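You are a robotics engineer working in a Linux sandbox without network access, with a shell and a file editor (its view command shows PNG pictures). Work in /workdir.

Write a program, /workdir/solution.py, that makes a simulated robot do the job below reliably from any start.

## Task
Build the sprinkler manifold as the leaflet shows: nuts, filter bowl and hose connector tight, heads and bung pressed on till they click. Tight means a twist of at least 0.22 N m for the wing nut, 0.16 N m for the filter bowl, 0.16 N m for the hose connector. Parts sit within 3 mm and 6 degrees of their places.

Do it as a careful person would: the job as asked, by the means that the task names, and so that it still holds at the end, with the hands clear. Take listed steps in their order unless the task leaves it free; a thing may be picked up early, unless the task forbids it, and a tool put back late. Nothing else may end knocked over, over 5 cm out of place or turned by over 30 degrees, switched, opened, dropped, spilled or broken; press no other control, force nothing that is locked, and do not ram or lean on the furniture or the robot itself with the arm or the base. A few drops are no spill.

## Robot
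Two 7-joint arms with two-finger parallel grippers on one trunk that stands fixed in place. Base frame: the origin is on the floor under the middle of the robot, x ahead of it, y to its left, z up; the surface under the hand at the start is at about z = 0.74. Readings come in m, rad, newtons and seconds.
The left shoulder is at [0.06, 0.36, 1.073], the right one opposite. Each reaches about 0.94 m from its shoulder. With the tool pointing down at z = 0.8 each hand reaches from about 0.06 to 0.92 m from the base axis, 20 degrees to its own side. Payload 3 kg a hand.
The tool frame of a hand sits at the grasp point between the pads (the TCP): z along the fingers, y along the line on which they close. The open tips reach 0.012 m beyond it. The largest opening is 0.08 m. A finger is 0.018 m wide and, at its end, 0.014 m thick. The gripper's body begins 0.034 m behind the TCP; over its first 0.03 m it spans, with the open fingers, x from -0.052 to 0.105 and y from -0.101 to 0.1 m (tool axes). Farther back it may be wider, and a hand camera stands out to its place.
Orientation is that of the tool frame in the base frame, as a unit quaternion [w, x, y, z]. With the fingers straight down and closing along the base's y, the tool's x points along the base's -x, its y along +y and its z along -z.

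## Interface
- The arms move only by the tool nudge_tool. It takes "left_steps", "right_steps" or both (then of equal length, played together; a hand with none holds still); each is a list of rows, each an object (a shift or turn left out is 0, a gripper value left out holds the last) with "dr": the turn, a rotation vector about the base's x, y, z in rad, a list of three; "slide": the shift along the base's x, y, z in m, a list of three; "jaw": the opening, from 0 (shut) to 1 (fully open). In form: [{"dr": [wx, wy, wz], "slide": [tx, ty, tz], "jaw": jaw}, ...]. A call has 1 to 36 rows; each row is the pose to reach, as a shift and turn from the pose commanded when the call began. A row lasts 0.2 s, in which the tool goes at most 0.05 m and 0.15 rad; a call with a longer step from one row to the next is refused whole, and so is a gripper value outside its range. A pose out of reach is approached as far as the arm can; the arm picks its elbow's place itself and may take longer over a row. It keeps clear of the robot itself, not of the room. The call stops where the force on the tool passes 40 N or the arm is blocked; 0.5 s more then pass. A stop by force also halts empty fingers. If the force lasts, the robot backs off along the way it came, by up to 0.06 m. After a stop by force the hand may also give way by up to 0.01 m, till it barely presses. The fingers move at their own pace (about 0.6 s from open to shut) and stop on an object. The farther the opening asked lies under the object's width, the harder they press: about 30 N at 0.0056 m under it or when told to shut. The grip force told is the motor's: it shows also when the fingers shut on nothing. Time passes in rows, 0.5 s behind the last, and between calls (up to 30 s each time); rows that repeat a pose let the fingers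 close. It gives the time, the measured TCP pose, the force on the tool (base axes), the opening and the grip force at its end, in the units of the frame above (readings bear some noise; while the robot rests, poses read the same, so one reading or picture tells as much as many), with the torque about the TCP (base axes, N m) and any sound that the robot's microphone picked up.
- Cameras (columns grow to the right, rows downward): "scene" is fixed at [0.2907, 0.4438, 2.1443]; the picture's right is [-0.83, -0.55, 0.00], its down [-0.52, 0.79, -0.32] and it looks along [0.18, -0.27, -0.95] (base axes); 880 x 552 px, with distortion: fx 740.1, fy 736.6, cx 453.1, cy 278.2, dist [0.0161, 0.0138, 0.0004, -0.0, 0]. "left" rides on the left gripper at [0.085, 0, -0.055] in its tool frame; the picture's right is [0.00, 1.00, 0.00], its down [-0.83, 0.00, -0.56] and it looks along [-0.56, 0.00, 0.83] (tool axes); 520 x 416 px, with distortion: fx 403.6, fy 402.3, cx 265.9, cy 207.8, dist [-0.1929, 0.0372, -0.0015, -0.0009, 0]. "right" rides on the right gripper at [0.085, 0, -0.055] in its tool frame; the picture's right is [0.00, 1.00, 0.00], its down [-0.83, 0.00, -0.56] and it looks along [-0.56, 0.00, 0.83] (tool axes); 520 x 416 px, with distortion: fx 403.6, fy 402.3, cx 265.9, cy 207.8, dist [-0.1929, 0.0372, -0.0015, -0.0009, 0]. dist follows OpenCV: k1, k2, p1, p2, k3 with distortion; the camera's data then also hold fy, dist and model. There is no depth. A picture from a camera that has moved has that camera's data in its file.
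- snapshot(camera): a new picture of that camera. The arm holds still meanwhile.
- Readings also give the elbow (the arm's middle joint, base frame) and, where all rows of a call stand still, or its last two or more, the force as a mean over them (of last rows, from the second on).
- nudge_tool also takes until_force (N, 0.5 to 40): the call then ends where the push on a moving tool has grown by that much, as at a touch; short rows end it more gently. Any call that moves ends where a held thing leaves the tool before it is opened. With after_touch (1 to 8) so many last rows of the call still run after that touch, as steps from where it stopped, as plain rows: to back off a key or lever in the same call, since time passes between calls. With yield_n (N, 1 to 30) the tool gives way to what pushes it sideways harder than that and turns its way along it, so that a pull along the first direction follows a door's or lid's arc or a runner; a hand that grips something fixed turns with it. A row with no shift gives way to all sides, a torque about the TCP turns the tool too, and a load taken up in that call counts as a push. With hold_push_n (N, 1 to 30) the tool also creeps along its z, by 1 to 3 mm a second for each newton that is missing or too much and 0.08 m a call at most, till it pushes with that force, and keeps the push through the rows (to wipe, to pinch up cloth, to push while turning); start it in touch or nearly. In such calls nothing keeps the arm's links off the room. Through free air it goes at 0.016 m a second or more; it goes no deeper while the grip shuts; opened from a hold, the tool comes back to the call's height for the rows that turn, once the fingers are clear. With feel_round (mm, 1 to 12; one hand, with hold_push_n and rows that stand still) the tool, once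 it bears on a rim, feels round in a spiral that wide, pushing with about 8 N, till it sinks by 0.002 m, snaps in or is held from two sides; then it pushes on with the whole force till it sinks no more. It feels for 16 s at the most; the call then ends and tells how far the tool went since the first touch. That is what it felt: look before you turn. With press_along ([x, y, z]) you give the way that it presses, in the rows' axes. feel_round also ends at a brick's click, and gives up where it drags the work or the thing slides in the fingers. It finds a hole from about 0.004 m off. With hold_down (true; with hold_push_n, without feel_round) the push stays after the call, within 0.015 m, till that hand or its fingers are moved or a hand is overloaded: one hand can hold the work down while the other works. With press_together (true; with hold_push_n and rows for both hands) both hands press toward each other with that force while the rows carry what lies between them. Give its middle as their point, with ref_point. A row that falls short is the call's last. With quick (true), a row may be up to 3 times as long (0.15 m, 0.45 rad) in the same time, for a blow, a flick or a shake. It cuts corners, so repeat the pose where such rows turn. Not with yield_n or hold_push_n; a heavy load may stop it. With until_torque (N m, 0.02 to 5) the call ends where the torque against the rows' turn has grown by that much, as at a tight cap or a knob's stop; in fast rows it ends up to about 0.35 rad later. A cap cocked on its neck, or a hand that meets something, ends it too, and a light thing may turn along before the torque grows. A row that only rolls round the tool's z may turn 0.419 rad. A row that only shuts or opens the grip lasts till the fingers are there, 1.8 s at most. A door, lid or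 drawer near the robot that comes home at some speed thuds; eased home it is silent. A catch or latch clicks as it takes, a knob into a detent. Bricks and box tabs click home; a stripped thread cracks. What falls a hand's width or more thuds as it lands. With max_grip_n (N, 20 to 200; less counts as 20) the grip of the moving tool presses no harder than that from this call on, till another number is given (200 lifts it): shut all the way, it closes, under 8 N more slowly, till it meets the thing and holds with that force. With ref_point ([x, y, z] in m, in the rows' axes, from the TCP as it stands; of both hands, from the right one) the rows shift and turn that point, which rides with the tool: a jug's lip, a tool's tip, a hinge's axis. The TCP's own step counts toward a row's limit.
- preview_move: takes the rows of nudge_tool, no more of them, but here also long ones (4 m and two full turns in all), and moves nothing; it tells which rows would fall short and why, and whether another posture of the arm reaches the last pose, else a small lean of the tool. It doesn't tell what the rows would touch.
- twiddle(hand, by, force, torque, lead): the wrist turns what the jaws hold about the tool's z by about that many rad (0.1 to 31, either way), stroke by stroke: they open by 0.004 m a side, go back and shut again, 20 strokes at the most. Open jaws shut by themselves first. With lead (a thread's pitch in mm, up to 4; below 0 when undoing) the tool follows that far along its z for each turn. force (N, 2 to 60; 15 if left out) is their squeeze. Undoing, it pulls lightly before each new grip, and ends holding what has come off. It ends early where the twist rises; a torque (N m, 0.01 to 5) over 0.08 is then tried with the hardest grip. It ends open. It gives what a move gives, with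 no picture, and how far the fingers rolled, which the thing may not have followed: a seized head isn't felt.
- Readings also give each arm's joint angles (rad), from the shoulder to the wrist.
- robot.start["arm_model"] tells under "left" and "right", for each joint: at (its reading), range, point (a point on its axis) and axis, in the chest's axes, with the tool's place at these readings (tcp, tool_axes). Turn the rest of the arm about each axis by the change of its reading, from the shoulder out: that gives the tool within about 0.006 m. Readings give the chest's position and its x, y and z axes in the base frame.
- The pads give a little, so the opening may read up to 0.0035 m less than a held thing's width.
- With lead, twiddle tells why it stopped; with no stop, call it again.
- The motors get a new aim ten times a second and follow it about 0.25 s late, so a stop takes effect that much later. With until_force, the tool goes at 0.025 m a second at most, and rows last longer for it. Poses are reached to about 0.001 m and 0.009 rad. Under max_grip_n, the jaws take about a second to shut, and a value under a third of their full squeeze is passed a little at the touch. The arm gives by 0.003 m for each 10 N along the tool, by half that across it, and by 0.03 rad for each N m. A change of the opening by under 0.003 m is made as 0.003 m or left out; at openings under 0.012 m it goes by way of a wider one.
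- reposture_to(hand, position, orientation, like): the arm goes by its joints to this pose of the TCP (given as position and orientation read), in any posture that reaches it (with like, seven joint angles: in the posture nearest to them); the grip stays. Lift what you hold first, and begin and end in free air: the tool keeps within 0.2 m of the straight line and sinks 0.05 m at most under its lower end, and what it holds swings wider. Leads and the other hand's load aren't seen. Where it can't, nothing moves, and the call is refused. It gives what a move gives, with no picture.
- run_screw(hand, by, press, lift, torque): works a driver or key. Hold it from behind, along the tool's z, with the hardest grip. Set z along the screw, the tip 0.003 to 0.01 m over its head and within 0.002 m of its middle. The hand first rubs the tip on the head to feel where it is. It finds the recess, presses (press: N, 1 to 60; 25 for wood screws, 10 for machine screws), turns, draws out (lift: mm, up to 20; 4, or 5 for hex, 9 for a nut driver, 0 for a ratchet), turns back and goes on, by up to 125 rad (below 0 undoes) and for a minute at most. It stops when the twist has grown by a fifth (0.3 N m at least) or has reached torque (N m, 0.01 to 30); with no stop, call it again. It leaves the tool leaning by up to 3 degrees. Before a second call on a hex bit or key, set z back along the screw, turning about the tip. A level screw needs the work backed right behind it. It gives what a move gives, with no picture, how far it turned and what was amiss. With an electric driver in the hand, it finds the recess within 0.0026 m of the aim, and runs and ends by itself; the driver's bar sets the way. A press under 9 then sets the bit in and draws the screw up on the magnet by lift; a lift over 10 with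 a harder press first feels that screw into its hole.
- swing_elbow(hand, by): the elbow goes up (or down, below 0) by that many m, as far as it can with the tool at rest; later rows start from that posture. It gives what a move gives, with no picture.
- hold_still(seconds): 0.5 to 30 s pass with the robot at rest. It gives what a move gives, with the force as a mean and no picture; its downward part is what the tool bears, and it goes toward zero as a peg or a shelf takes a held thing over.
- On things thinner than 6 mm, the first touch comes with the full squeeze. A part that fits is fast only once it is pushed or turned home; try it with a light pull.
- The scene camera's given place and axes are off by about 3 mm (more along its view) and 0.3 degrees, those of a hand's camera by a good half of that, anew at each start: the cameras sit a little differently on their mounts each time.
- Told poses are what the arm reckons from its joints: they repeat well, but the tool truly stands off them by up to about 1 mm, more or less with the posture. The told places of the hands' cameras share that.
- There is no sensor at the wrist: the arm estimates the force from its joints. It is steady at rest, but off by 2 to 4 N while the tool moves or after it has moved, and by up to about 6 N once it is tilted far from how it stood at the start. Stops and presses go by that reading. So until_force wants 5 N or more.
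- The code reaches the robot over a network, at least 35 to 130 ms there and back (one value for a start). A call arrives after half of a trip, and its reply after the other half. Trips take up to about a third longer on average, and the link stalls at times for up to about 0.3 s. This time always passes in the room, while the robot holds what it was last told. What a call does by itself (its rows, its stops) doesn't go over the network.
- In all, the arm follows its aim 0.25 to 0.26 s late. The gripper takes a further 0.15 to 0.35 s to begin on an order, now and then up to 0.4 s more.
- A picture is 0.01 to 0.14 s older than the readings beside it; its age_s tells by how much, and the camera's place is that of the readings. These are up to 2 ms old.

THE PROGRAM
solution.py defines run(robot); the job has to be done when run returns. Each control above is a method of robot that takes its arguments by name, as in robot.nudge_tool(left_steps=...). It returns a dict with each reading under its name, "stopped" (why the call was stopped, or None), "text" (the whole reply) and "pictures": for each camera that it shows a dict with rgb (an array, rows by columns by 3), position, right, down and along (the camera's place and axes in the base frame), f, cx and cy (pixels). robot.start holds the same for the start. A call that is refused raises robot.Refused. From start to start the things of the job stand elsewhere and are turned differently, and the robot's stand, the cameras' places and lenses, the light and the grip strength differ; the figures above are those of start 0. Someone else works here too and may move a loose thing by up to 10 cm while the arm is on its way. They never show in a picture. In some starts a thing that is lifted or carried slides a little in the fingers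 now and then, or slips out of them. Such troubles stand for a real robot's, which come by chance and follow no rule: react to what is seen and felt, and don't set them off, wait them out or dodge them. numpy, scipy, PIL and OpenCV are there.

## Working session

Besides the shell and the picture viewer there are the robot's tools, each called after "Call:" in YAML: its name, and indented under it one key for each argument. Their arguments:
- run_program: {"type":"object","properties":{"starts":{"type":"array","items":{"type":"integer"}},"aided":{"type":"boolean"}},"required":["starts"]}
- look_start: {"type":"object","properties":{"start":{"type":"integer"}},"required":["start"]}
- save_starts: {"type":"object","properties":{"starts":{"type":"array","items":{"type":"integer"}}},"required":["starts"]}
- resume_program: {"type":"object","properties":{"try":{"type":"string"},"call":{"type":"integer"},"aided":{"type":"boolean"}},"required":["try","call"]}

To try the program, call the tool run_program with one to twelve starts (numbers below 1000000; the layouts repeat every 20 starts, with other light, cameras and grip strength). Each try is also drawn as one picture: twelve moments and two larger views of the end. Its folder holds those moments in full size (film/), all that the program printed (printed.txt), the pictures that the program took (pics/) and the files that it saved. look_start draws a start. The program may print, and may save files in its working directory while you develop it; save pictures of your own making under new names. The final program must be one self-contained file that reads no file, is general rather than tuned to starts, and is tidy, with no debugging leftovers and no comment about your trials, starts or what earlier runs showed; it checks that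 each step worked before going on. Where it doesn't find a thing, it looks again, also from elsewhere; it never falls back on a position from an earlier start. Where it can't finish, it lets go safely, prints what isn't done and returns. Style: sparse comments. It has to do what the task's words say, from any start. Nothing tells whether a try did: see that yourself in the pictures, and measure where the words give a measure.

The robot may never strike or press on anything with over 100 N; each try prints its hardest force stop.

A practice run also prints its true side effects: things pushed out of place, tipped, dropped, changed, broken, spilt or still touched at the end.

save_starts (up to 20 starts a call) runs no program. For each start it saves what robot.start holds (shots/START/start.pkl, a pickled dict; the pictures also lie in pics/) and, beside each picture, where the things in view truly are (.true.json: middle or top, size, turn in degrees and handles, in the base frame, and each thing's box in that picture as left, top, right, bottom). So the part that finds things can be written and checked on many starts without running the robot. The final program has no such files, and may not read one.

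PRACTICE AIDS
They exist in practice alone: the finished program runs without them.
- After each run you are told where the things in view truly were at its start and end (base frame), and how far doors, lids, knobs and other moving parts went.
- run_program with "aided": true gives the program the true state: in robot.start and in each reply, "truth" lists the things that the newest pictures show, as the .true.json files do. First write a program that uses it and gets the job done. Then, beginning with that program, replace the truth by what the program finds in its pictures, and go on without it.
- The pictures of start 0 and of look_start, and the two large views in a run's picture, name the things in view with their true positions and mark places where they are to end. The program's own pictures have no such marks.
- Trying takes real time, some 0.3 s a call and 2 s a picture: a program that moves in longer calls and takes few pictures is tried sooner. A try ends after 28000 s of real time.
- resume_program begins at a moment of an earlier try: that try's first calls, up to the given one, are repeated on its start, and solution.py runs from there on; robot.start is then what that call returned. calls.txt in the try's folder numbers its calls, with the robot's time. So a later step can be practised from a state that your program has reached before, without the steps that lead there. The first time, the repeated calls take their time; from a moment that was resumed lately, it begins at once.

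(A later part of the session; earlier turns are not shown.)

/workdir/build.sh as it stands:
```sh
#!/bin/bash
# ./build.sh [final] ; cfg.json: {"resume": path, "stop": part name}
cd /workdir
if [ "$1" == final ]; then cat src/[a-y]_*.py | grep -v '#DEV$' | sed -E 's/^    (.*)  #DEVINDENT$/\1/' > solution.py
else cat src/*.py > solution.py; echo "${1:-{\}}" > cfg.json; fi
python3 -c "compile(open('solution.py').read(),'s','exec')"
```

```bash
cd /workdir && cat src/h_plan.py
```

```text
# ---------------------------------------------------------------- planning

PITCHES = (0, 10, 20, 30, 33, 35, 38, 41, 45, 50, -10, -20, -30, -38, -42, -45, -48, -51, -55)
GOOD_ENOUGH = 3.2


@dataclass
class Grasp:
    arm: Arm
    stance: np.ndarray
    hold: Pose
    point: np.ndarray
    width: float
    merit: float

    @property
    def endwise(self):
        return abs(self.hold.axis[1]) > 0.5

    def pitches_for(self, tilt):
        """The tool's pitches at which the held part has a tilt."""
        if self.endwise:
            return [self.stance[4:] @ level(self.stance[3])[:2]] * bool(tilt)
        upright = np.degrees(np.arctan2(-self.hold.axis[0], -self.hold.axis[2]))
        return [pitch for pitch in {wrap(upright + tilt), wrap(upright - tilt)} if -60.5 < pitch < 56]


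@dataclass
class Move:
    grasp: Grasp
    place: np.ndarray
    merit: float
    final: bool = False

    @property
    def landing(self):
        return tool_pose(self.place) * self.grasp.hold


class Planner:
    """Chooses hands and stances for one part among the things that stand about."""

    def __init__(self, bench, arms, part, *absent):
        self.bench, self.arms, self.part = bench, arms, part
        self.things = bench.obstacles(part, *absent)
        self.overall = overall_relief(self.things)
        self.reliefs = {}

    def relief(self, point):
        key = tuple(np.round(point[:2] / 0.06))
        if key not in self.reliefs:
            self.reliefs[key] = Relief(self.things, np.array(key) * 0.06, 0.22)
        return self.reliefs[key]

    def merits(self, arm, stances, opening):
        """Higher with more room, less lean and less strain; minus infinity where a stance will not do."""
        merits = np.full(len(stances), -np.inf)
        relief = self.relief(stances[0])
        left = np.flatnonzero(norm(stances[:, :3] - 0.2 * tool_axes(stances)[:, :, 2] - arm.shoulder) < 0.83)
        room = np.full(len(left), 8.0)
        for cloud, rise in ((finger_skin(opening), 0), (HAND.skin, 0.4)):
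            if len(left):
                room = np.minimum(room, relief.room(placed(cloud, stances[left]), rise))
                left, room = left[room > 0], room[room > 0]
        if len(left):
            strain, wrist = arm.postures(stances[left])
            clear = (self.overall.gaps(wrist, 32) > 0.06) & (self.overall.gaps(wrist, 64) > 0.035)
            askew = np.abs(stances[left, 3] - arm.bearing(stances[0, :3]))
            merit = 5 - 5 / room - norm(stances[left, 4:]) / 25 - strain - askew / 250
            merits[left] = np.where(clear & (strain < 1), merit, -np.inf)
        return merits

    def best(self, arm, groups, opening):
        """The best stance of each group, with its merit."""
        merits = np.split(self.merits(arm, np.vstack(groups), opening), np.cumsum([len(g) for g in groups])[:-1])
        return [(m.max(), group[m.argmax()]) for group, m in zip(groups, merits)]

    def grasps(self, pose):
        part = self.part.at(pose)
        lying = 1 < pose.tilt < 179
        height, width = part.side_grip if lying else part.grip
        point = part.handle([0, 0, height])
        rise = min(9 * MM if pose.tilt > 1 else part.rise, pose(point)[2] - part.bottom - 1.4 * MM)
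        ways = [(point, width, rise, 0, PITCHES)]
        if lying and part.shape.height < 0.068:
            middle = np.array([0, 0, part.shape.height / 2])
            ways += [(middle, part.shape.height, min(9 * MM, pose(middle)[2] - floor - 1.6 * MM), 90, (0, 15, 30, -15, -30))
                     for floor in {round(part.bottom, 3), max(MAT_Z, round(part.bottom, 3))}]
        found = []
        for arm in self.arms:
            for point, width, rise, across, pitches in ways:
                yaws = arm.yaws(pose(point), 15 if part.round and not lying else 180, (pose * part.handle).yaw + across)
                groups = [reaching(pose(point) + max(0, MM - rise) * UP, pad_point(pitch, max(rise, MM)), yaws, pitch)
                          for pitch in pitches]
                if lying:
                    groups = [s[None] for group in groups for s in group]
                found += [Grasp(arm, s, tool_pose(s).inverse() * pose, point, width, merit - across / 60)
                          for merit, s in self.best(arm, groups, width + 9 * MM) if np.isfinite(merit)]
        return found

    def placing(self, grasps, contact, tilt, yaw, final=False):
        """The best move that brings a part's grip point to contact(grasp, pitch), or None."""
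        moves = []
        for arm in self.arms:
            options = []
            for g, pitch in ((g, pitch) for g in grasps if g.arm is arm for pitch in g.pitches_for(tilt)):
                point = contact(g, pitch)
                through = 0 if yaw is None else yaw - (tool_pose(stance(point, 0, pitch)) * g.hold).yaw
                yaws = arm.yaws(point, 15 if yaw is None else 360, through)
                if len(yaws) and not (final and abs(pitch) > self.part.pitch):
                    options.append((g, reaching(point, g.hold(g.point), yaws, pitch)))
            if options:
                best = self.best(arm, [stances for _, stances in options], max(g.width for g, _ in options) + 6 * MM)
                moves += [Move(g, s, merit + g.merit, final) for (g, _), (merit, s) in zip(options, best) if np.isfinite(merit)]
        return max(moves, key=lambda move: move.merit, default=None)

    def mounting(self, grasps):
        goal = self.bench.goal(self.part)
        return self.placing(grasps, lambda g, _: goal(g.point), 0, goal.yaw if self.part.shape is PIPE else None, True)

    def setting_down(self, grasps, spot, tilt, yaw=None):
        def contact(g, pitch):
            up = (tool_axes(stance(spot, 0, pitch)) @ g.hold.R)[2]
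            return np.array([*spot[:2], MAT_Z - ((self.part.shape.corners - g.point) @ up).min()])

        move = self.placing(grasps, contact, tilt, yaw)
        if move and self.relief(spot).gaps(move.landing(self.part.shape.skin) + 2 * MM * UP, 8) > 0:
            return move

    def spots(self, toward):
        """Free places on the mat, the handiest first."""
        frame = self.bench.frame
        spots = [(u, v, 0) for u in np.arange(-0.36, 0.37, 0.06) for v in (-0.125, -0.152, -0.175)]
        spots += [(side * u, v, 0) for side in (-1, 1) for u in (0.26, 0.36) for v in (-0.06, 0.02, 0.1)]
        spots = frame(spots)
        free = [self.overall.gaps(spots[:, None] + MM * UP, margin) > 0 for margin in (32, 64)]
        edge = frame.inverse()(spots)[:, 1] < -0.16
        cost = norm((spots - toward)[:, :2]) + 0.1 * ~free[1] + 0.1 * edge
        return spots[[k for k in np.argsort(cost) if free[0][k]]]

    def next_move(self, pose, may_shift=True):
        """Mounts the part if one grasp will do; otherwise sets it down so that it gets closer to that."""
        part, grasps = self.part, self.grasps(pose)
        goal = self.bench.goal(part)
        best = self.mounting(grasps)
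        if part.shape is PIPE:
            aims = [(0, goal.yaw)] * may_shift
        elif pose.tilt < 1:
            aims = [(0, None)] * may_shift
        elif pose.tilt < 179:
            aims = [(0, None)] + [(part.lying, self.bench.frame.yaw - 90 + by) for by in (0, 45, -45, 90, -90)] * may_shift
        else:
            aims = [(90, None)]
        spots = self.spots((pose.p + 2 * goal.p) * [1, 0.6, 1] / 3 - [0.1, 0, 0])
        for tilt, yaw in aims:
            if not grasps or (best and best.merit > GOOD_ENOUGH):
                break
            moves = []
            for spot in spots[:24 if yaw is None or tilt == 0 else 6]:
                moves += filter(None, [self.setting_down(grasps, spot, tilt, yaw)])
                if len(moves) > 2 and max(move.merit for move in moves) > GOOD_ENOUGH + 0.5:
                    break
            for move in sorted(moves, key=lambda move: -move.merit)[:3]:
                if not best or best.merit < min(move.merit, GOOD_ENOUGH):
                    following = self.next_move(self.settled(move).pose, bool(pose.tilt > 179))
                    move.merit = min(move.merit, following.merit - 0.5) if following else -np.inf
                    if following and (not best or move.merit > best.merit):
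                        best = move
        return best

    def settled(self, move):
        part = self.part.at(move.landing)
        return resting(part, part.pose.yaw, (0, part.lying, 180)[round(part.pose.tilt / 90)], part.centre, MAT_Z)

    def clearing(self, away_from):
        """Moves the part out of the way as it is."""
        grasps = self.grasps(self.part.pose)
        for spot in self.spots(self.part.centre) if grasps else ():
            if min(norm((spot - place)[:2]) for place in away_from) > 0.15:
                move = self.setting_down(grasps, spot, self.part.pose.tilt)
                if move:
                    return move

    def stroke(self, options, opening, wanted):
        """The best range of yaws for turning: options give the arm and a function from yaws to stances."""
        found = []
        for arm, stances in options:
            yaws = arm.yaws(stances(np.zeros(1))[0, :3], 5)
            merits = self.merits(arm, stances(yaws), opening)
            for first in np.flatnonzero(np.isfinite(merits)):
                worst = np.minimum.accumulate(merits[first:])
                span = yaws[first:] - yaws[first]
                worth = np.where((span >= wanted[0]) & (span <= wanted[1]), worst + 1.5 * np.log(span + 1), -np.inf)
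                found.append((worth.max(), arm, stances, yaws[first + worth.argmax()], yaws[first]))
        best = max(found, key=lambda entry: entry[0], default=(-np.inf,))
        return best[1:] if np.isfinite(best[0]) else None

    def gripping_stroke(self):
        part = self.part
        height, width, rise = (np.array([20, 31, 4.5]) * MM) if part.shape is CONNECTOR else (*part.grip, part.rise)
        contact = self.bench.goal(part)([0, 0, height])
        options = [(arm, partial(reaching, contact, pad_point(pitch, rise), pitch=pitch))
                   for arm in self.arms for pitch in (0, 10, 20, 30, 40, -10, -20, -30, -40)]
        stroke = self.stroke(options, width + 7 * MM, (25, 150))
        return stroke and (*stroke, width)

    def fork_stroke(self):
        """Turning a wing nut between the finger tips, which lean in under the pipe's ports."""
        contact = self.bench.goal(self.part)([0, 0, FORK_HEIGHT + 3 * MM])

        def stances(yaws, lean):
            s = stance(contact, yaws)
            s[:, 4:] = lean * level(self.bench.pipe.pose.yaw + 90)[:2]
            s[:, :3] -= tool_axes(s) @ [0, 0, 9 * MM]
            return s

        return self.stroke([(arm, partial(stances, lean=lean)) for arm in self.arms for lean in (0, 8, 14, 18)],
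                           FORK_GAP, (210, 210))

    def pressing(self):
        top = self.bench.goal(self.part)([0, 0, self.part.shape.height])
        found = [(*self.best(arm, [reaching(top, pad_point(pitch, 0), arm.yaws(top, 15), pitch)], 0)[0], arm)
                 for arm in self.arms for pitch in (0, 12, 24, 36, -12, -24, -36)]
        merit, s, arm = max(found, key=lambda entry: entry[0])
        return (arm, s) if np.isfinite(merit) else None


def bulk(opening, *more):
    return thinned(np.vstack([HAND.skin, finger_skin(opening), *more]), 10 * MM)


def route(arm, goal, things, opening):
    """Stations to a goal: straight up, across just over what stands about, and straight down."""
    relief = overall_relief(things)
    cloud = np.vstack([bulk(arm.opening), bulk(opening), *(arm.hold(part.shape.skin) for part in arm.load)])
    clearance = 0.018 if arm.part else 0.035
    start = arm.at
    middle = (start + goal) / 2 * [1, 1, 1, 1, 0, 0]
    hub = np.r_[arm.shoulder[:2] + 0.62 * level(arm.bearing(middle[:3]))[:2], middle[2:]]
    early, late = np.r_[start[:3], goal[3:]], np.r_[goal[:3], start[3:]]
    options = []
    for via in ([], [middle], [late], [early], [start * [1, 1, 1, 1, 0, 0], goal * [1, 1, 1, 1, 0, 0]], [hub]):
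        path = np.vstack([start, between([start, *via, goal], 0.02 if arm.part else 0.035, 7.4)])
        need = path[:, 2] - relief.gaps(placed(cloud, path), 12) + clearance
        wrist = arm.postures(path)[1]
        need = np.maximum(need, path[:, 2] + np.maximum(0.07 - relief.gaps(wrist, 32), 0.045 - relief.gaps(wrist, 64)))
        need[[0, -1]] = np.maximum(need[[0, -1]], path[[0, -1], 2])
        steps = np.arange(len(path))
        path[:, 2] = (need - 0.02 * np.maximum(np.abs(steps[:, None] - steps) - 2, 0)).max(1)
        strain = np.minimum(arm.postures(path)[0], 3)
        options.append((np.maximum(strain - max(1, strain[0], strain[-1]), 0).sum(), path))
        if options[-1][0] == 0:
            break
    path = min(options, key=lambda option: option[0])[1]
    return [path[0], *path, path[-1], goal]


def viewpoint(arms, thing, things, yaws, distances=(0.19, 0.23, 0.28, 0.34, 0.42)):
    """The arm and stance that show a thing best from about one of the yaws."""
    relief, cloud = overall_relief([thing, *things]), bulk(0.08)
    distance, yaw, pitch = (a.ravel() for a in np.meshgrid(distances, yaws, (-12, 0, 12, 24, 36)))
    stances = stance(thing.centre, yaw, pitch)
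    axes = tool_axes(stances)
    stances[:, :3] -= axes @ CAMERA_AT + distance[:, None] * (axes @ CAMERA_ALONG)
    cost = distance * 12 + np.abs(pitch + 6) / 25 + np.abs(yaw - yaws[0]) / 90
    cost[relief.gaps(placed(cloud, stances), 12) < 0.03] = np.inf
    sample = thing.pose(thinned(thing.shape.skin, thing.shape.radius / 2))
    near = [other for other in things if norm(other.centre - thing.centre) < 0.12 + other.shape.radius]
    options = []
    for arm in arms:
        strain, wrist = arm.postures(stances)
        total = np.where((strain < 1) & (relief.gaps(wrist, 64) > 0.06), cost + strain + 0.5 * arm.parked, np.inf)
        for k in np.argsort(total)[:25]:
            hidden = covered(sample, tool_pose(stances[k])(CAMERA_AT), near, -MM).mean()
            options.append((total[k] + 5 * hidden, arm, stances[k]))
    total, arm, s = min(options, key=lambda option: option[0])
    return (arm, s) if np.isfinite(total) else None
```

```bash
cd /workdir && cat src/i_job.py
```

```text
# ---------------------------------------------------------------- the job

class Job:
    def __init__(self, robot):
        self.robot, self.bench = robot, Bench()
        self.arms = [Arm(robot, side) for side in ("left", "right")]

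    def planner(self, part, *absent):
        return Planner(self.bench, self.arms, part, *absent)

    # ---- moving and looking

    def travel(self, arm, goal, opening=None):
        for other in self.arms:
            if other is not arm:
                self.park(other)
        self.cross(arm, goal, opening)

    def cross(self, arm, goal, opening=None):
        things = self.bench.obstacles(*arm.load)
        stations = route(arm, goal, things, arm.opening if opening is None else opening)
        if opening is not None and stations[0][2] > arm.at[2] + 0.005 and arm.at[2] < MAT_Z + 0.2:
            arm.move(stations[0])
        arm.move(*stations, jaw=opening, step=0.03 if arm.part else 0.045)

    def park(self, arm):
        if not arm.parked:
            self.cross(arm, stance([0.5, 0.48 * arm.sign, 1.1], 0))
            arm.parked = True

    def look(self, arm):
        picture = self.robot.snapshot(camera=arm.side)["pictures"][arm.side]
        shot = Shot(picture, arm.mount, fingers(arm.pose, arm.opening))
        self.keep(arm, picture)  #DEV
        return self.bench.see(arm.side, shot)

    def look_down(self, arm, point, distance, yaw):
        for pitch in (-10, 0, 10, 20, 30):
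            s = stance(point, yaw, pitch)
            s[:3] -= tool_axes(s) @ (CAMERA_AT + distance * CAMERA_ALONG)
            if arm.postures(s[None])[0][0] < 1:
                break
        if self.bench.slab.pose:
            self.travel(arm, s, 0.08)
        else:
            arm.move(s)
        return self.look(arm)

    def look_at(self, thing, yaws, **options):
        view = viewpoint(self.arms, thing, self.bench.obstacles(thing), yaws, **options)
        if not view:
            raise Trouble(f"no view of the {thing.name}")
        self.travel(*view, 0.08)
        return self.look(view[0])

    def overview(self, arm, places=((0.17, -0.04), (0.4, -0.03))):
        frame = self.bench.frame
        return [self.look_down(arm, frame([-arm.sign * u, v, 0]), 0.44, frame.yaw + 90) for u, v in places]

    def begin(self):
        bench = self.bench
        for distance, spread in ((0.55, 0.2), (0.62, 0.12), (0.5, 0.3)):
            shots = [self.look_down(arm, [0.68, spread * arm.sign, MAT_Z], distance, -12 * arm.sign) for arm in self.arms]
            bench.find([bench.slab], shots)
            if bench.slab.pose:
                bench.frame = bench.slab.pose
                bench.find([bench.pipe], [bench.see(arm.side, shot) for arm, shot in zip(self.arms, shots)])
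                if bench.pipe.pose:
                    break
        else:
            raise Trouble("the slab and the pipe were not found")
        shots = []
        for arm in self.arms[::-1]:
            self.calibrate(arm)
            shots += self.overview(arm)
        bench.find([bench.block], shots)
        self.survey(shots)

    def calibrate(self, arm):
        bench = self.bench
        middle = bench.frame([-0.03 * arm.sign, -0.14, 0.175])
        middle[:2] -= unit(middle - arm.shoulder)[:2] * max(0, norm((middle - arm.shoulder)[:2]) - 0.76)
        for _ in range(3):
            shots = []
            for yaw in (-70, 70, 0):
                self.travel(arm, stance(middle, yaw * arm.sign))
                shots.append(self.look(arm))
            for thing in (bench.slab, bench.pipe):
                thing.pose = refit(thing, shots, bench.things(thing), 4, 1.5, (14, 6, 3))[0].pose
            mount, score = calibrate(shots, [bench.pipe, bench.slab], [], Pose())
            note(" calib", arm.side, mount.p * 1000, score)  #DEV
            if score > 0.4:
                arm.mount, bench.frame = mount, bench.slab.pose
                return
            bench.pipe.pose = None
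            self.search([bench.pipe])
        raise Trouble(f"the {arm.side} camera could not be checked")

    def survey(self, shots=None):
        """Looks the whole mat over and finds anew what is not where it was."""
        bench = self.bench
        shots = shots or [shot for arm in sorted(self.arms, key=lambda arm: arm.parked) for shot in self.overview(arm)]
        for part in bench.astray(shots):
            part.pose = None
        bench.find(bench.loose(), shots)
        note(" survey: missing", [p.name for p in bench.loose() if not p.pose], "weak", [(p.name, round(float(p.score), 2)) for p in bench.loose() if p.pose and p.score < 0.62])  #DEV

    def search(self, wanted):
        for places in (((0.17, -0.04), (0.4, -0.03)), ((0.02, -0.1), (0.25, -0.15)), ((0.05, 0.05), (0.3, 0.12), (0.52, 0))):
            shots = [shot for arm in sorted(self.arms, key=lambda arm: arm.parked) for shot in self.overview(arm, places)]
            self.survey(shots)
            if all(thing.pose for thing in wanted):
                return
        raise Trouble(f"the {wanted[0].name} was not found")

    def inspect(self, part):
        """Makes sure from close by where a loose part is and how it lies."""
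        bench, ahead = self.bench, self.bench.frame.yaw + 90
        if not part.pose:
            self.search([part])
        options = dict(distances=(0.3, 0.36, 0.42)) if part.shape.radius > 0.05 else {}
        shots = [self.look_at(part, ahead + side * np.array([35, 15, 60, 85]), **options) for side in (1, -1)]
        guesses = bench.guesses(part, shots, part.centre)
        note(" inspect", part.name, [(round(float(s), 2), round(g.pose.tilt), round(g.pose.yaw), (bench.frame.inverse()(g.centre) * 1000).round().tolist()) for s, g in guesses[:2]])  #DEV
        guesses = [guess for score, guess in guesses if score > max(0.52, guesses[0][0] - 0.1)]
        if not guesses:
            part.pose = None
            raise Trouble(f"the {part.name} is not where it was")
        part.pose = min(guesses, key=lambda guess: norm(guess.centre - part.centre)).pose
        if bench.astray(shots) or bench.strangers(shots, part.centre):
            self.survey()
            if not part.pose:
                raise Trouble(f"the {part.name} was moved")

    def track(self, arm, shots):
        """Follows the slab, and the pipe on it, which may have shifted a little."""
        bench = self.bench
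        lead = bench.pipe if bench.pipe.mounted else bench.slab
        others = bench.things(lead, *arm.load) + arm.load
        pose, score = fit(lead, shots, freedom((1.5, 1.5, 0), (0, 0, 0.5)), others, (10, 4, 3))
        if score < 0.4:
            pose, score = fit(lead, shots, freedom((6, 6, 0), (0, 0, 2)), others, (40, 12, 4, 3))
        if score < 0.35:
            raise Trouble(f"the {lead.name} is not where it was")
        change = pose * lead.pose.inverse()
        if norm(pose.p - lead.pose.p) > MM or score < 0.5: note("  track", score, (pose.p - lead.pose.p) * 1000, pose.yaw - lead.pose.yaw)  #DEV
        for thing in (bench.slab, *(part for part in bench.parts if part.mounted)):
            thing.pose = change * thing.pose

    # ---- picking and placing

    def pick(self, part, grasp):
        arm, bench = grasp.arm, self.bench
        self.travel(arm, moved(grasp.stance, (0.04 + part.shape.height * (part.pose.tilt < 1) - grasp.point[2] * (part.pose.tilt < 1)) * UP), grasp.width + 9 * MM)
        shot = self.look(arm)
        others = bench.things(part)
        seen, score = refit(part, [shot], others, 2, 3, (12, 4, 3))
        if score < 0.4 or shot.shows(seen, others)[0] < 0.4 or norm(seen.centre - part.centre) > 0.006:
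            note("  hover", score, shot.shows(seen, others), (seen.centre - part.centre) * 1000)  #DEV
            raise Trouble(f"the {part.name} is not where it was")
        s = moved(grasp.stance, seen.pose(grasp.point) - part.pose(grasp.point))
        s = reaching(seen.pose(grasp.point), tool_pose(s).inverse()(seen.pose(grasp.point)),
                     s[3] + wrap(seen.pose.yaw - part.pose.yaw), s[4:] @ level(s[3])[:2])
        part.pose = seen.pose
        arm.move(np.r_[s[:2], arm.at[2], s[3:]])
        if arm.move(s, step=0.005, until_force=11) and arm.at[2] > s[2] + 0.002:
            raise Trouble(f"the hand met something over the {part.name}")
        arm.touching = True
        arm.jaws(26 * MM if part.shape is GROMMET and not grasp.endwise else 0, max_grip_n=22 if part.shape is SCREEN else 45)
        if not -0.0045 < arm.opening - grasp.width < 0.003:
            raise Trouble(f"the {part.name} is not in the grip ({arm.opening / MM:.1f} mm)")
        hold = arm.pose.inverse() * part.pose
        hold = hold.shifted([0, -hold(grasp.point)[1], 0])
        part.pose = refit(part.at(arm.pose * hold), [self.look(arm)], others, 0.7, 0.3, (6, 3, 3))[0].pose
        arm.part, arm.hold, arm.touching = part, arm.pose.inverse() * part.pose, False
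        note("  picked", score, arm.opening * 1000, (arm.hold.p - grasp.hold.p) * 1000)  #DEV

    def check_hold(self, arm, shot):
        """Sees whether the held part has slid in the fingers."""
        part, = arm.load
        others = self.bench.things(part)
        steady = fit(part, [shot], freedom((0.4, 0.4, 0.3), (0.2, 0.4, 0.2), arm.pose.R), others, (3, 3))
        loose = freedom((3, 0, 3), (0, 5, 0), arm.pose.R)
        slid = fit(part, [shot], np.vstack([loose, freedom((0, 0.4, 0), (0, 0, 0), arm.pose.R)]), others, (20, 8, 3, 3))
        pose, score = slid if slid[1] > steady[1] + 0.04 else steady
        note("  hold", steady[1], (steady[0].p - part.pose.p) @ arm.pose.R * 1000, slid[1], (slid[0].p - part.pose.p) @ arm.pose.R * 1000, np.degrees(rotvec(slid[0].R @ part.pose.R.T) @ arm.pose.R)[1])  #DEV
        if score < 0.35 or shot.shows(part.at(pose), others)[0] < 0.3:
            raise Trouble(f"the {part.name} does not sit right in the hand")
        arm.hold = arm.pose.inverse() * pose

    def set_down(self, arm, place):
        part = arm.part
        self.travel(arm, moved(place, 0.014 * UP))
        touched = arm.move(moved(place, -0.008 * UP), step=0.0015, until_force=6)
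        pose = arm.pose * arm.hold
        note("  set down", touched, (part.at(pose).bottom - MAT_Z) * 1000)  #DEV
        arm.let_go(arm.opening + 0.01)
        tilt = (0, part.lying, 180)[round(pose.tilt / 90)]
        part.pose = resting(part, pose.yaw, tilt, pose(part.shape.middle), MAT_Z).pose
        arm.rise(0.04)

    def over_seat(self, arm, height):
        """The stance that holds the part upright, its foot at a height over its seat."""
        goal, held = self.bench.goal(arm.part), arm.pose * arm.hold
        right = np.cross(held.axis, UP) if held.tilt > 1.5 else np.zeros(3)
        if arm.part.shape is PIPE:
            right = right + np.radians(wrap(goal.yaw - held.yaw)) * UP
        R = turn(right) @ (arm.pose.R if right.any() else tool_axes(arm.at))
        point = [0, LUG_Y * MM, 0] if arm.part.shape is PIPE else np.zeros(3)
        return stance_of(Pose(self.opening_of(arm.part, point) + height * UP - R @ arm.hold(point), R), arm.at[3])

    def opening_of(self, part, point):
        if part.shape is HEAD:
            riser = self.bench.under(part)
            return riser.pose([0, 0, riser.shape.height - 9 * MM])
        if part.shape is NUT:
            return self.bench.goal(part).p
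        return self.bench.goal(part)(point)

    def insert(self, arm, place):
        part, bench = arm.part, self.bench
        rim = part.rim - part.seat[2]
        self.travel(arm, moved(place, (rim + 0.012) * UP))
        for _ in range(3):
            shot = self.look(arm)
            self.check_hold(arm, shot)
            self.track(arm, [shot])
            if part.shape is HEAD:
                riser = bench.under(part)
                lean = freedom(spin=(1.5, 1.5, 0))
                lean[:, :3] = np.cross(lean[:, 3:], riser.centre - riser.pose([0, 0, 0.012]))
                riser.pose, score = fit(riser, [shot], lean, bench.things(riser, part) + arm.load, (12, 4, 3))
                note("  riser", score, riser.pose.axis * 57.3)  #DEV
            s = self.over_seat(arm, rim + 0.004)
            far = norm((s - arm.at)[:2]) > 0.003 or norm((s - arm.at)[3:]) > 3
            arm.move(moved(s, 0.008 * UP), *[s] * (not far), step=0.008)
            if not far:
                break
        arm.touching = True
        start = arm.at

        def depth():
            return (arm.pose * arm.hold).p[2] - bench.goal(part).p[2]

        forces = [7] + [force for force in (13, 20, 27, 34) if force <= part.push and (force < 15 or part.shape is not GROMMET)]
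        for offset in [(0, 0)] + [radius * level(a)[:2] for radius in (1.2 * MM, 2.4 * MM) for a in range(0, 360, 60)]:
            arm.move(moved(start, [*offset, 0]))
            for force in forces:
                arm.move(moved(start, [*offset, -rim - 0.008 - force * 0.0003]), step=0.001, until_force=force)
                note("  push", force, depth() * 1000, arm.force)  #DEV
                if arm.snapped or (force >= 20 and depth() > rim - 0.0025):
                    break
            if depth() < rim - 0.0025 or part.shape is BOWL:
                break
            arm.rise(0.005)
        else:
            raise Trouble(f"the {part.name} does not go in")
        part.pose, part.mounted, part.clicked = arm.pose * arm.hold, True, arm.snapped
        arm.let_go((part.grip if arm.opening < part.grip[1] + 0.004 else part.side_grip)[1] + 6 * MM)
        arm.rise(0.035)
        return arm

    def bring(self, part):
        """Takes a part to its seat, setting it down on the way where it has to be turned or handed over."""
        for _ in range(6):
            self.inspect(part)
            move = self.planner(part).next_move(part.pose)
            if not move:
                self.make_room(part, lambda planner: planner.next_move(part.pose), part.centre)
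                continue
            note(" move", move.grasp.arm.side, move.grasp.stance[3:], move.place[3:], move.merit, move.final, "t", move.grasp.arm.reply["t"])  #DEV
            self.pick(part, move.grasp)
            if move.final:
                return self.insert(move.grasp.arm, move.place)
            self.set_down(move.grasp.arm, move.place)
        raise Trouble(f"the {part.name} could not be brought to its place")

    def make_room(self, part, plan, place):
        """Moves aside the loose part that stands in the way of a plan."""
        seat = self.bench.goal(part).p
        others = [other for other in self.bench.loose() if other.pose and other is not part]
        others.sort(key=lambda other: min(norm(other.centre - place), norm(other.centre - seat)))
        for count in (1, 2, 3):
            for group in combinations(others[:4], count):
                if plan(self.planner(part, *group, *[self.bench.slab] * (part.mounted and part.shape is NUT))):
                    for other in group:
                        self.inspect(other)
                        move = self.planner(other).clearing([place, seat])
                        if move:
                            self.pick(other, move.grasp)
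                            return self.set_down(move.grasp.arm, move.place)
        raise Trouble(f"there is no room to handle the {part.name}")

    # ---- fastening

    def height_of(self, part, arm):
        """Looks how far a mounted part stands over its seat."""
        bench = self.bench
        shot = self.look(arm)
        if part is not bench.pipe:
            self.track(arm, [shot])
        goal, others = bench.goal(part), bench.things(part)
        yaws = part.pose.yaw + np.arange(0, 180, 20) if part.shape is NUT else [goal.yaw]
        twists = freedom((0.8, 0.8, 2), (0.3, 0.3, 0) if part.round else (0.3, 0.3, 6 if part.shape is NUT else 0.5))
        foot = self.opening_of(part, np.zeros(3))
        fits = [fit(part.at(Pose(foot + lift * MM * UP, about_z(yaw))), [shot], twists, others, (9, 3, 3))
                for lift in (0, 3, 6, 10) for yaw in yaws]
        pose, score = max(fits, key=lambda pair: pair[1])
        colour = shot.shows(part.at(pose), others)[0]
        note("  seen", score, colour, (pose.p - foot) * 1000, pose.yaw, "t", arm.reply["t"])  #DEV
        if score < 0.4 or colour < 0.35:
            part.pose, part.mounted = None, False
            raise Trouble(f"the {part.name} is not in its place")
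        part.pose = pose
        return pose.p[2] - foot[2]

    def press(self, part):
        plan = self.planner(part).pressing()
        if not plan:
            raise Trouble(f"there is no room to press the {part.name}")
        arm, s = plan
        s[:2] += (part.pose([0, 0, part.shape.height]) - self.bench.goal(part).p)[:2] * (part.shape.height > 0.03 or part.shape is HEAD)
        above = max(0.0, part.pose.p[2] - self.bench.goal(part).p[2])
        self.travel(arm, moved(s, (above + 0.004) * UP), 0)
        arm.touching = True
        arm.move(moved(s, -0.014 * UP), step=0.001, until_force=part.push)
        note("  pressed", (arm.pose.p[2] - s[2]) * 1000)  #DEV
        part.clicked |= arm.snapped
        arm.touching = False
        arm.rise(0.035)
        arm.jaws(0.04)
        return arm

    def screw(self, part):
        plan = self.planner(part).gripping_stroke()
        if not plan:
            self.make_room(part, Planner.gripping_stroke, part.centre)
            return self.screw(part)
        arm, stances, first, last, width = plan
        opening = width + 7 * MM
        note(" screw", arm.side, stances.keywords, first, last)  #DEV
        self.travel(arm, moved(stances(first), 0.04 * UP), opening)
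        self.track(arm, [self.look(arm)])
        shift = self.bench.goal(part).p - tool_pose(stances(first))(stances.args[1])
        shift[2] = 0
        if arm.move(moved(stances(first), shift), step=0.005, until_force=11):
            raise Trouble(f"the hand met something at the {part.name}")
        turned = stops = 0
        while stops < 2 and turned < 6 * 360:
            arm.touching = True
            arm.jaws(0, max_grip_n=32)
            if abs(arm.opening - width) > 0.004:
                raise Trouble(f"the {part.name} is not in the grip")
            yaws = np.linspace(first, last, int((first - last) / (3 if stops else 6)) + 2)[1:]
            stopped = arm.move(*moved(stances(yaws), shift), until_torque=0.4)
            stops = stops + 1 if stopped and (not stops or first - arm.at[3] < 35) else int(stopped)
            turned += first - arm.at[3]
            if stopped or turned > 700: note("  turned", turned, stopped, arm.torque[2], arm.force, arm.opening * 1000)  #DEV
            arm.let_go(opening)
            if stops < 2:
                arm.move(*moved(stances(np.linspace(arm.at[3], first, int((first - arm.at[3]) / 7) + 2)), shift))
        arm.rise(0.04)
        if stops < 2:
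            raise Trouble(f"the {part.name} does not come tight")
        return arm

    def spin(self, part):
        """Runs a wing nut down between the finger tips, half a turn at a time."""
        plan = self.planner(part, self.bench.slab).fork_stroke()
        if not plan:
            self.make_room(part, Planner.fork_stroke, part.centre)
            return self.spin(part)
        arm, stances, first, last = plan
        note(" spin", arm.side, stances.keywords, first, last)  #DEV
        middle = (first + last) / 2
        self.travel(arm, moved(stances(middle), 0.035 * UP), 0.04)
        above = self.height_of(part, arm)
        shift = self.bench.goal(part).p - tool_pose(stances(middle))([0, 0, 9 * MM])
        shift[2] = 0
        arm.jaws(FORK_GAP)
        wings, stops, tight_at = part.pose.yaw + 90, 0, None
        for _ in range(30):
            yaw = first - (first - wings) % 180
            yaw += 180 * (yaw < last + 40)
            s = moved(stances(yaw), shift)
            arm.move(moved(np.r_[s[:3], arm.at[3], s[4:]], (above + 0.013) * UP))
            arm.roll(yaw)
            arm.move(moved(s, (above + 0.002) * UP), step=0.004, until_force=7) or arm.move(moved(s, -0.004 * UP), step=0.001, until_force=6)
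            touch = arm.pose.p[2] - s[2]
            if touch > above + 0.004:
                arm.rise(0.025)
                arm.jaws(0.04)
                raise Trouble(f"the fingers did not find the {part.name}'s wings")
            arm.touching, above = True, touch
            s[2] += touch + 0.3 * MM
            while stops < 2 and arm.at[3] > last + 1:
                stopped = arm.move(np.r_[s[:3], last, s[4:]], angle=3 if stops else 7.4, until_torque=0.4)
                note("  fork", yaw, touch * 1000, arm.at[3], stopped, arm.torque @ arm.pose.axis, arm.force)  #DEV
                stops = stops + 1 if stopped and (not stops or abs(wrap(arm.at[3] - tight_at, 180)) < 20) else int(stopped)
                tight_at = arm.at[3]
                arm.move(np.r_[s[:3], arm.at[3] + (20 if stopped else 13), s[4:]])
                if not stopped:
                    break
            wings = arm.at[3]
            arm.touching = False
            if stops == 2:
                arm.rise(0.035)
                arm.jaws(0.04)
                return arm
        arm.rise(0.035)
        raise Trouble(f"the {part.name} does not come tight")

    def fasten(self, part, arm):
        if part.shape is NUT:
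            arm = self.spin(part)
        elif part.shape in (BOWL, CONNECTOR):
            self.height_of(part, arm)
            arm = self.screw(part)
        elif part.push and (self.height_of(part, arm) > 1.2 * MM or part.shape is GROMMET
                            or (part.shape in (BUNG, HEAD) and not part.clicked)):
            arm = self.press(part)
        elif part.push:
            return
        if self.height_of(part, arm) > 1.8 * MM:
            raise Trouble(f"the {part.name} is not right down")

    def recover(self):
        """Frees the hands; a held part is put on the mat."""
        for arm in self.arms:
            part, touching = arm.part, arm.touching
            if part and "left the tool" not in arm.stopped and arm.opening > 0.008:
                arm.touching = False
                arm.rise(0.03)
                grasp = Grasp(arm, arm.at, arm.hold, part.handle([0, 0, part.grip[0]]), arm.opening, 0)
                planner = self.planner(part)
                for spot in planner.spots(arm.pose.p):
                    move = planner.setting_down([grasp], spot, part.pose.tilt) or planner.setting_down([grasp], spot, 0)
                    if move:
                        self.set_down(arm, move.place)
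                        break
            elif part:
                part.pose = None
            if arm.part or touching:
                arm.let_go(arm.opening + 0.008)
            if not arm.parked:
                arm.rise(0.03)

    def mount(self, part):
        arm = None
        for _ in range(6):
            try:
                if not part.mounted:
                    arm = self.bring(part)
                elif not arm:
                    self.look_at(part, self.bench.frame.yaw + 90 + np.array([0, 30, -30, 60, -60]))
                    arm = next(arm for arm in self.arms if not arm.parked)
                self.fasten(part, arm)
                return True
            except Trouble as trouble:
                print(trouble)
                arm = None
                self.recover()
        return False


def run(robot):
    job = Job(robot)
    job = dev_hook(job)  #DEV
    try:
        if not job.bench.slab.pose:  #DEV
            job.begin()  #DEVINDENT
        for part in job.bench.parts:
            if getattr(part, "done", False): continue  #DEV
            job.checkpoint(part)  #DEV
            if not job.mount(part):
                break
            part.done = True
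    except (Trouble, robot.Refused) as trouble:
        print(trouble)
    for arm in job.arms:
        job.park(arm)
    print("not done:", [part.name for part in job.bench.parts if not getattr(part, "done", False)])
```

```bash
cd /workdir && cat src/z_dev.py; cat t6.py; cat show.py; cat ed.py
```

```text
import os, pickle, json, sys, time  #DEVFILE
CFG = json.load(open('/workdir/cfg.json'))


class Counted:
    def __init__(self, robot):
        self.robot, self.n = robot, 0
        self.start, self.Refused = robot.start, robot.Refused

    def __getattr__(self, name):
        def call(**k):
            self.n += 1
            return getattr(self.robot, name)(**k)
        return call


def plain(v):
    return ('Pose', v.p, v.R) if isinstance(v, Pose) else v


def unplain(v):
    return Pose(*v[1:]) if isinstance(v, tuple) and len(v) == 3 and isinstance(v[0], str) and v[0] == 'Pose' else v


def state_of(job):
    b = job.bench
    pack = lambda o, skip: {k: plain(v) for k, v in o.__dict__.items() if k not in skip}
    return dict(n=job.robot.n, frame=plain(b.frame), tints=dict(b.tints), things=[pack(t, ('shape',)) for t in (b.slab, b.block, *b.parts)],
                arms=[dict(pack(a, ('robot', 'part', 'reply')), held=a.part and a.part.name, t=a.reply['t']) for a in job.arms])


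def restore(bench, arms, S):
    bench.frame, bench.tints = unplain(S['frame']), S['tints']
    for t, d in zip((bench.slab, bench.block, *bench.parts), S['things']):
        t.__dict__.update({k: unplain(v) for k, v in d.items() if k in ('pose', 'mounted', 'done', 'clicked', 'score')})
    for a, d in zip(arms, S['arms']):
        a.__dict__.update({k: unplain(v) for k, v in d.items()})
        a.part = next((p for p in bench.parts if p.name == d['held']), None); a.reply = {'t': d['t']}


def checkpoint(job, part):
    note('==', part.name, 'call', job.robot.n, 't', max(a.reply['t'] for a in job.arms), 'cpu', round(time.process_time()))
    pickle.dump(state_of(job), open('cp_%d.pkl' % job.robot.n, 'wb'))
    if part.name == CFG.get('stop'): raise Trouble('dev stop')


def keep(job, arm, picture):
    job.pics = getattr(job, 'pics', 0) + 1
    pickle.dump((job.pics, arm.side, {k: v for k, v in picture.items() if k != 'rgb'}, state_of(job)), open('shots.pkl', 'ab'))


Job.checkpoint, Job.keep = checkpoint, keep
_Job = Job
_init = Job.__init__


def init(self, robot):
    robot = Counted(robot)
    if 'arm_model' in robot.start and not CFG.get('resume'):
        return _init(self, robot)
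    S = pickle.load(open(CFG['resume'], 'rb'))
    self.robot, self.bench, self.arms = robot, Bench(), [object.__new__(Arm) for _ in range(2)]
    restore(self.bench, self.arms, S); robot.n = S['n']
    for a in self.arms: a.robot = robot


Job.__init__ = init


def dev_hook(job):
    return job
from vis import *
import sys
D=dataset()
class Rb: pass
def layout(n):
    rb=Rb(); rb.start=pickle.load(open('shots/%d/start.pkl'%n,'rb'))
    T=list(D[n+20]['T']) if n+20 in D else []
    for f in glob.glob('shots/%d/pics/*.true.json'%n):
        for t in json.load(open(f))['things']:
            if not any(k['name']==t['name'] and norm(np.array(k['centre'])-t['centre'])<0.012 for k in T): T.append(t)
    B=Bench(); by=lambda n:[t for t in T if t['name']==n]
    if by('mounting slab'): t=by('mounting slab')[0]; c=np.array(t['centre']); yaw=t['yaw']
    else:
        r=(by('long riser')+by('medium riser'))[0]; yaw=r['yaw']; c=np.array(r['centre'])-(0.295 if r['name'][0]=='l' else 0.235)*level(yaw)-0.035*level(yaw+90)
    yaw=wrap(yaw+90,180)-90
    B.frame=B.slab.pose=Pose([*c[:2],MAT_Z],about_z(yaw)); B.block.pose=B.frame*Pose([0.295,0.035,0])
    used=[]
    for p in B.parts:
        c=[t for t in by(tname(p.name)) if not any(t is u for u in used)]
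        if not c: continue
        t=c[0]; used.append(t); yw=t['yaw']
        if p.shape is NUT: yw-=90
        tilt=t['tilt'] if t['tilt'] in(0,180) else p.lying
        sup=t['foot_top_z'][0] if tilt in(0,180) else (MAT_Z if abs(B.frame.inverse()(t['centre'])[0])<0.455 else TABLE_Z)
        p.pose=resting(p,yw,tilt,np.array(t['centre']),sup).pose
    if not B.pipe.pose: B.pipe.pose=B.frame*Pose([0,-0.15,0])
    return B,[Arm(rb,s) for s in('left','right')]
def d(s): return '%d/%d'%(s[3],np.sign(s[4:]@level(s[3])[:2])*round(norm(s[4:])))
if __name__=='__main__':
  for n in [int(a) for a in sys.argv[1].split(',')]:
    B,A=layout(n); t0=time.time(); out=[]
    for p in B.parts:
        o=p.name.replace("riser's ",'')+':'
        if p.pose:
            for k in range(5):
                m=Planner(B,A,p).next_move(p.pose)
                if not m: o+=' NONE'; break
                bad=m.merit<3 or not m.final or norm(m.place[4:])>21
                if bad or k: o+=' %s %s>%s m%.1f'%(m.grasp.arm.side[0],d(m.grasp.stance),d(m.place),m.merit)+'E'*int(m.grasp.endwise)
                if m.final: break
                p.pose=Planner(B,A,p).settled(m).pose; o+=' @%d,%d'%tuple(B.frame.inverse()(p.centre)[:2]*1000)
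        p.pose=B.goal(p); P=Planner(B,A,p)
        if p.shape is NUT: r=Planner(B,A,p,B.slab).fork_stroke(); o+=' FORK '+(str((r[0].side[0],r[1].keywords['lean'],int(r[2]))) if r else 'NONE')
        if p.shape in(BOWL,CONNECTOR): r=P.gripping_stroke(); o+=' TURN '+(str((r[0].side[0],r[1].keywords['pitch'],int(r[2]),int(r[3]))) if r else 'NONE')
        if p.push and not P.pressing(): o+=' NOPRESS'
        if not o.endswith(':'): out.append(o)
    print(n,np.round(B.frame.p[:2],2),'%.0fs'%(time.time()-t0),' | '.join(out),flush=True)
import sys,glob,cv2
from mont import mont
d=sorted(glob.glob('runs/%s*'%sys.argv[1]))[0]
f=[x for x in sorted(glob.glob(d+'/pics/*.png')) if '/000_' not in x]
sel=eval('f[%s]'%sys.argv[2]) if ':' in sys.argv[2] else [f[int(i)] for i in sys.argv[2].split(',')]
cols=int(sys.argv[3]) if len(sys.argv)>3 else 3; sc=float(sys.argv[4]) if len(sys.argv)>4 else 1
print(len(f))
mont([cv2.imread(x)[::-1,::-1].copy() if 'scene' not in x else cv2.imread(x) for x in sel],'v/a.png',cols,sc,[x.split('/')[-1][:-4] for x in sel])
def sub(p,a,b):
    p='src/'+p if '/' not in p else p
    s=open(p).read(); assert s.count(a)==1,(p,s.count(a),a); open(p,'w').write(s.replace(a,b))
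def span(p,a,b,new):
    p='src/'+p if '/' not in p else p
    s=open(p).read(); i=s.index(a); j=s.index(b,i) if b else len(s); open(p,'w').write(s[:i]+new+s[j:])
```

View /workdir/start0/pics/000_scene.png

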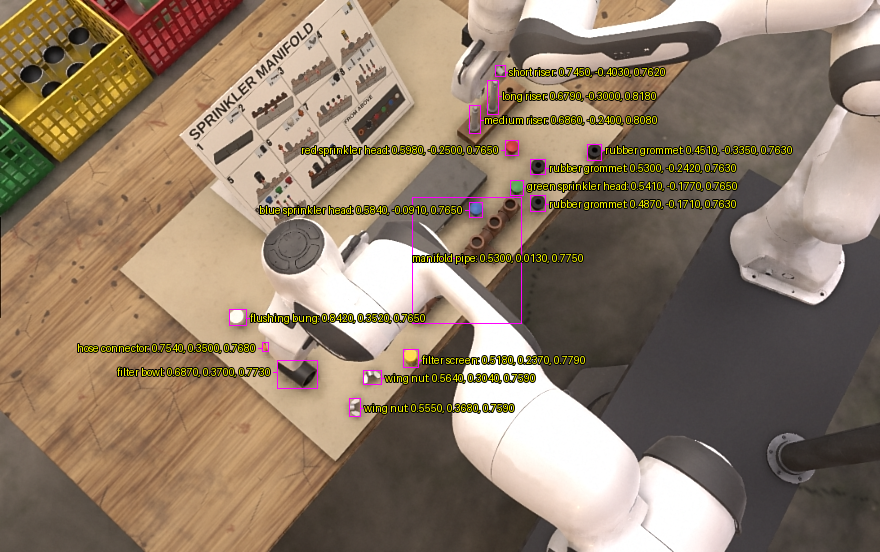

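```bash
cd /workdir && ./build.sh '{"stop":"filter screen"}' && wc -l solution.py
```

```text
1802 solution.py
```

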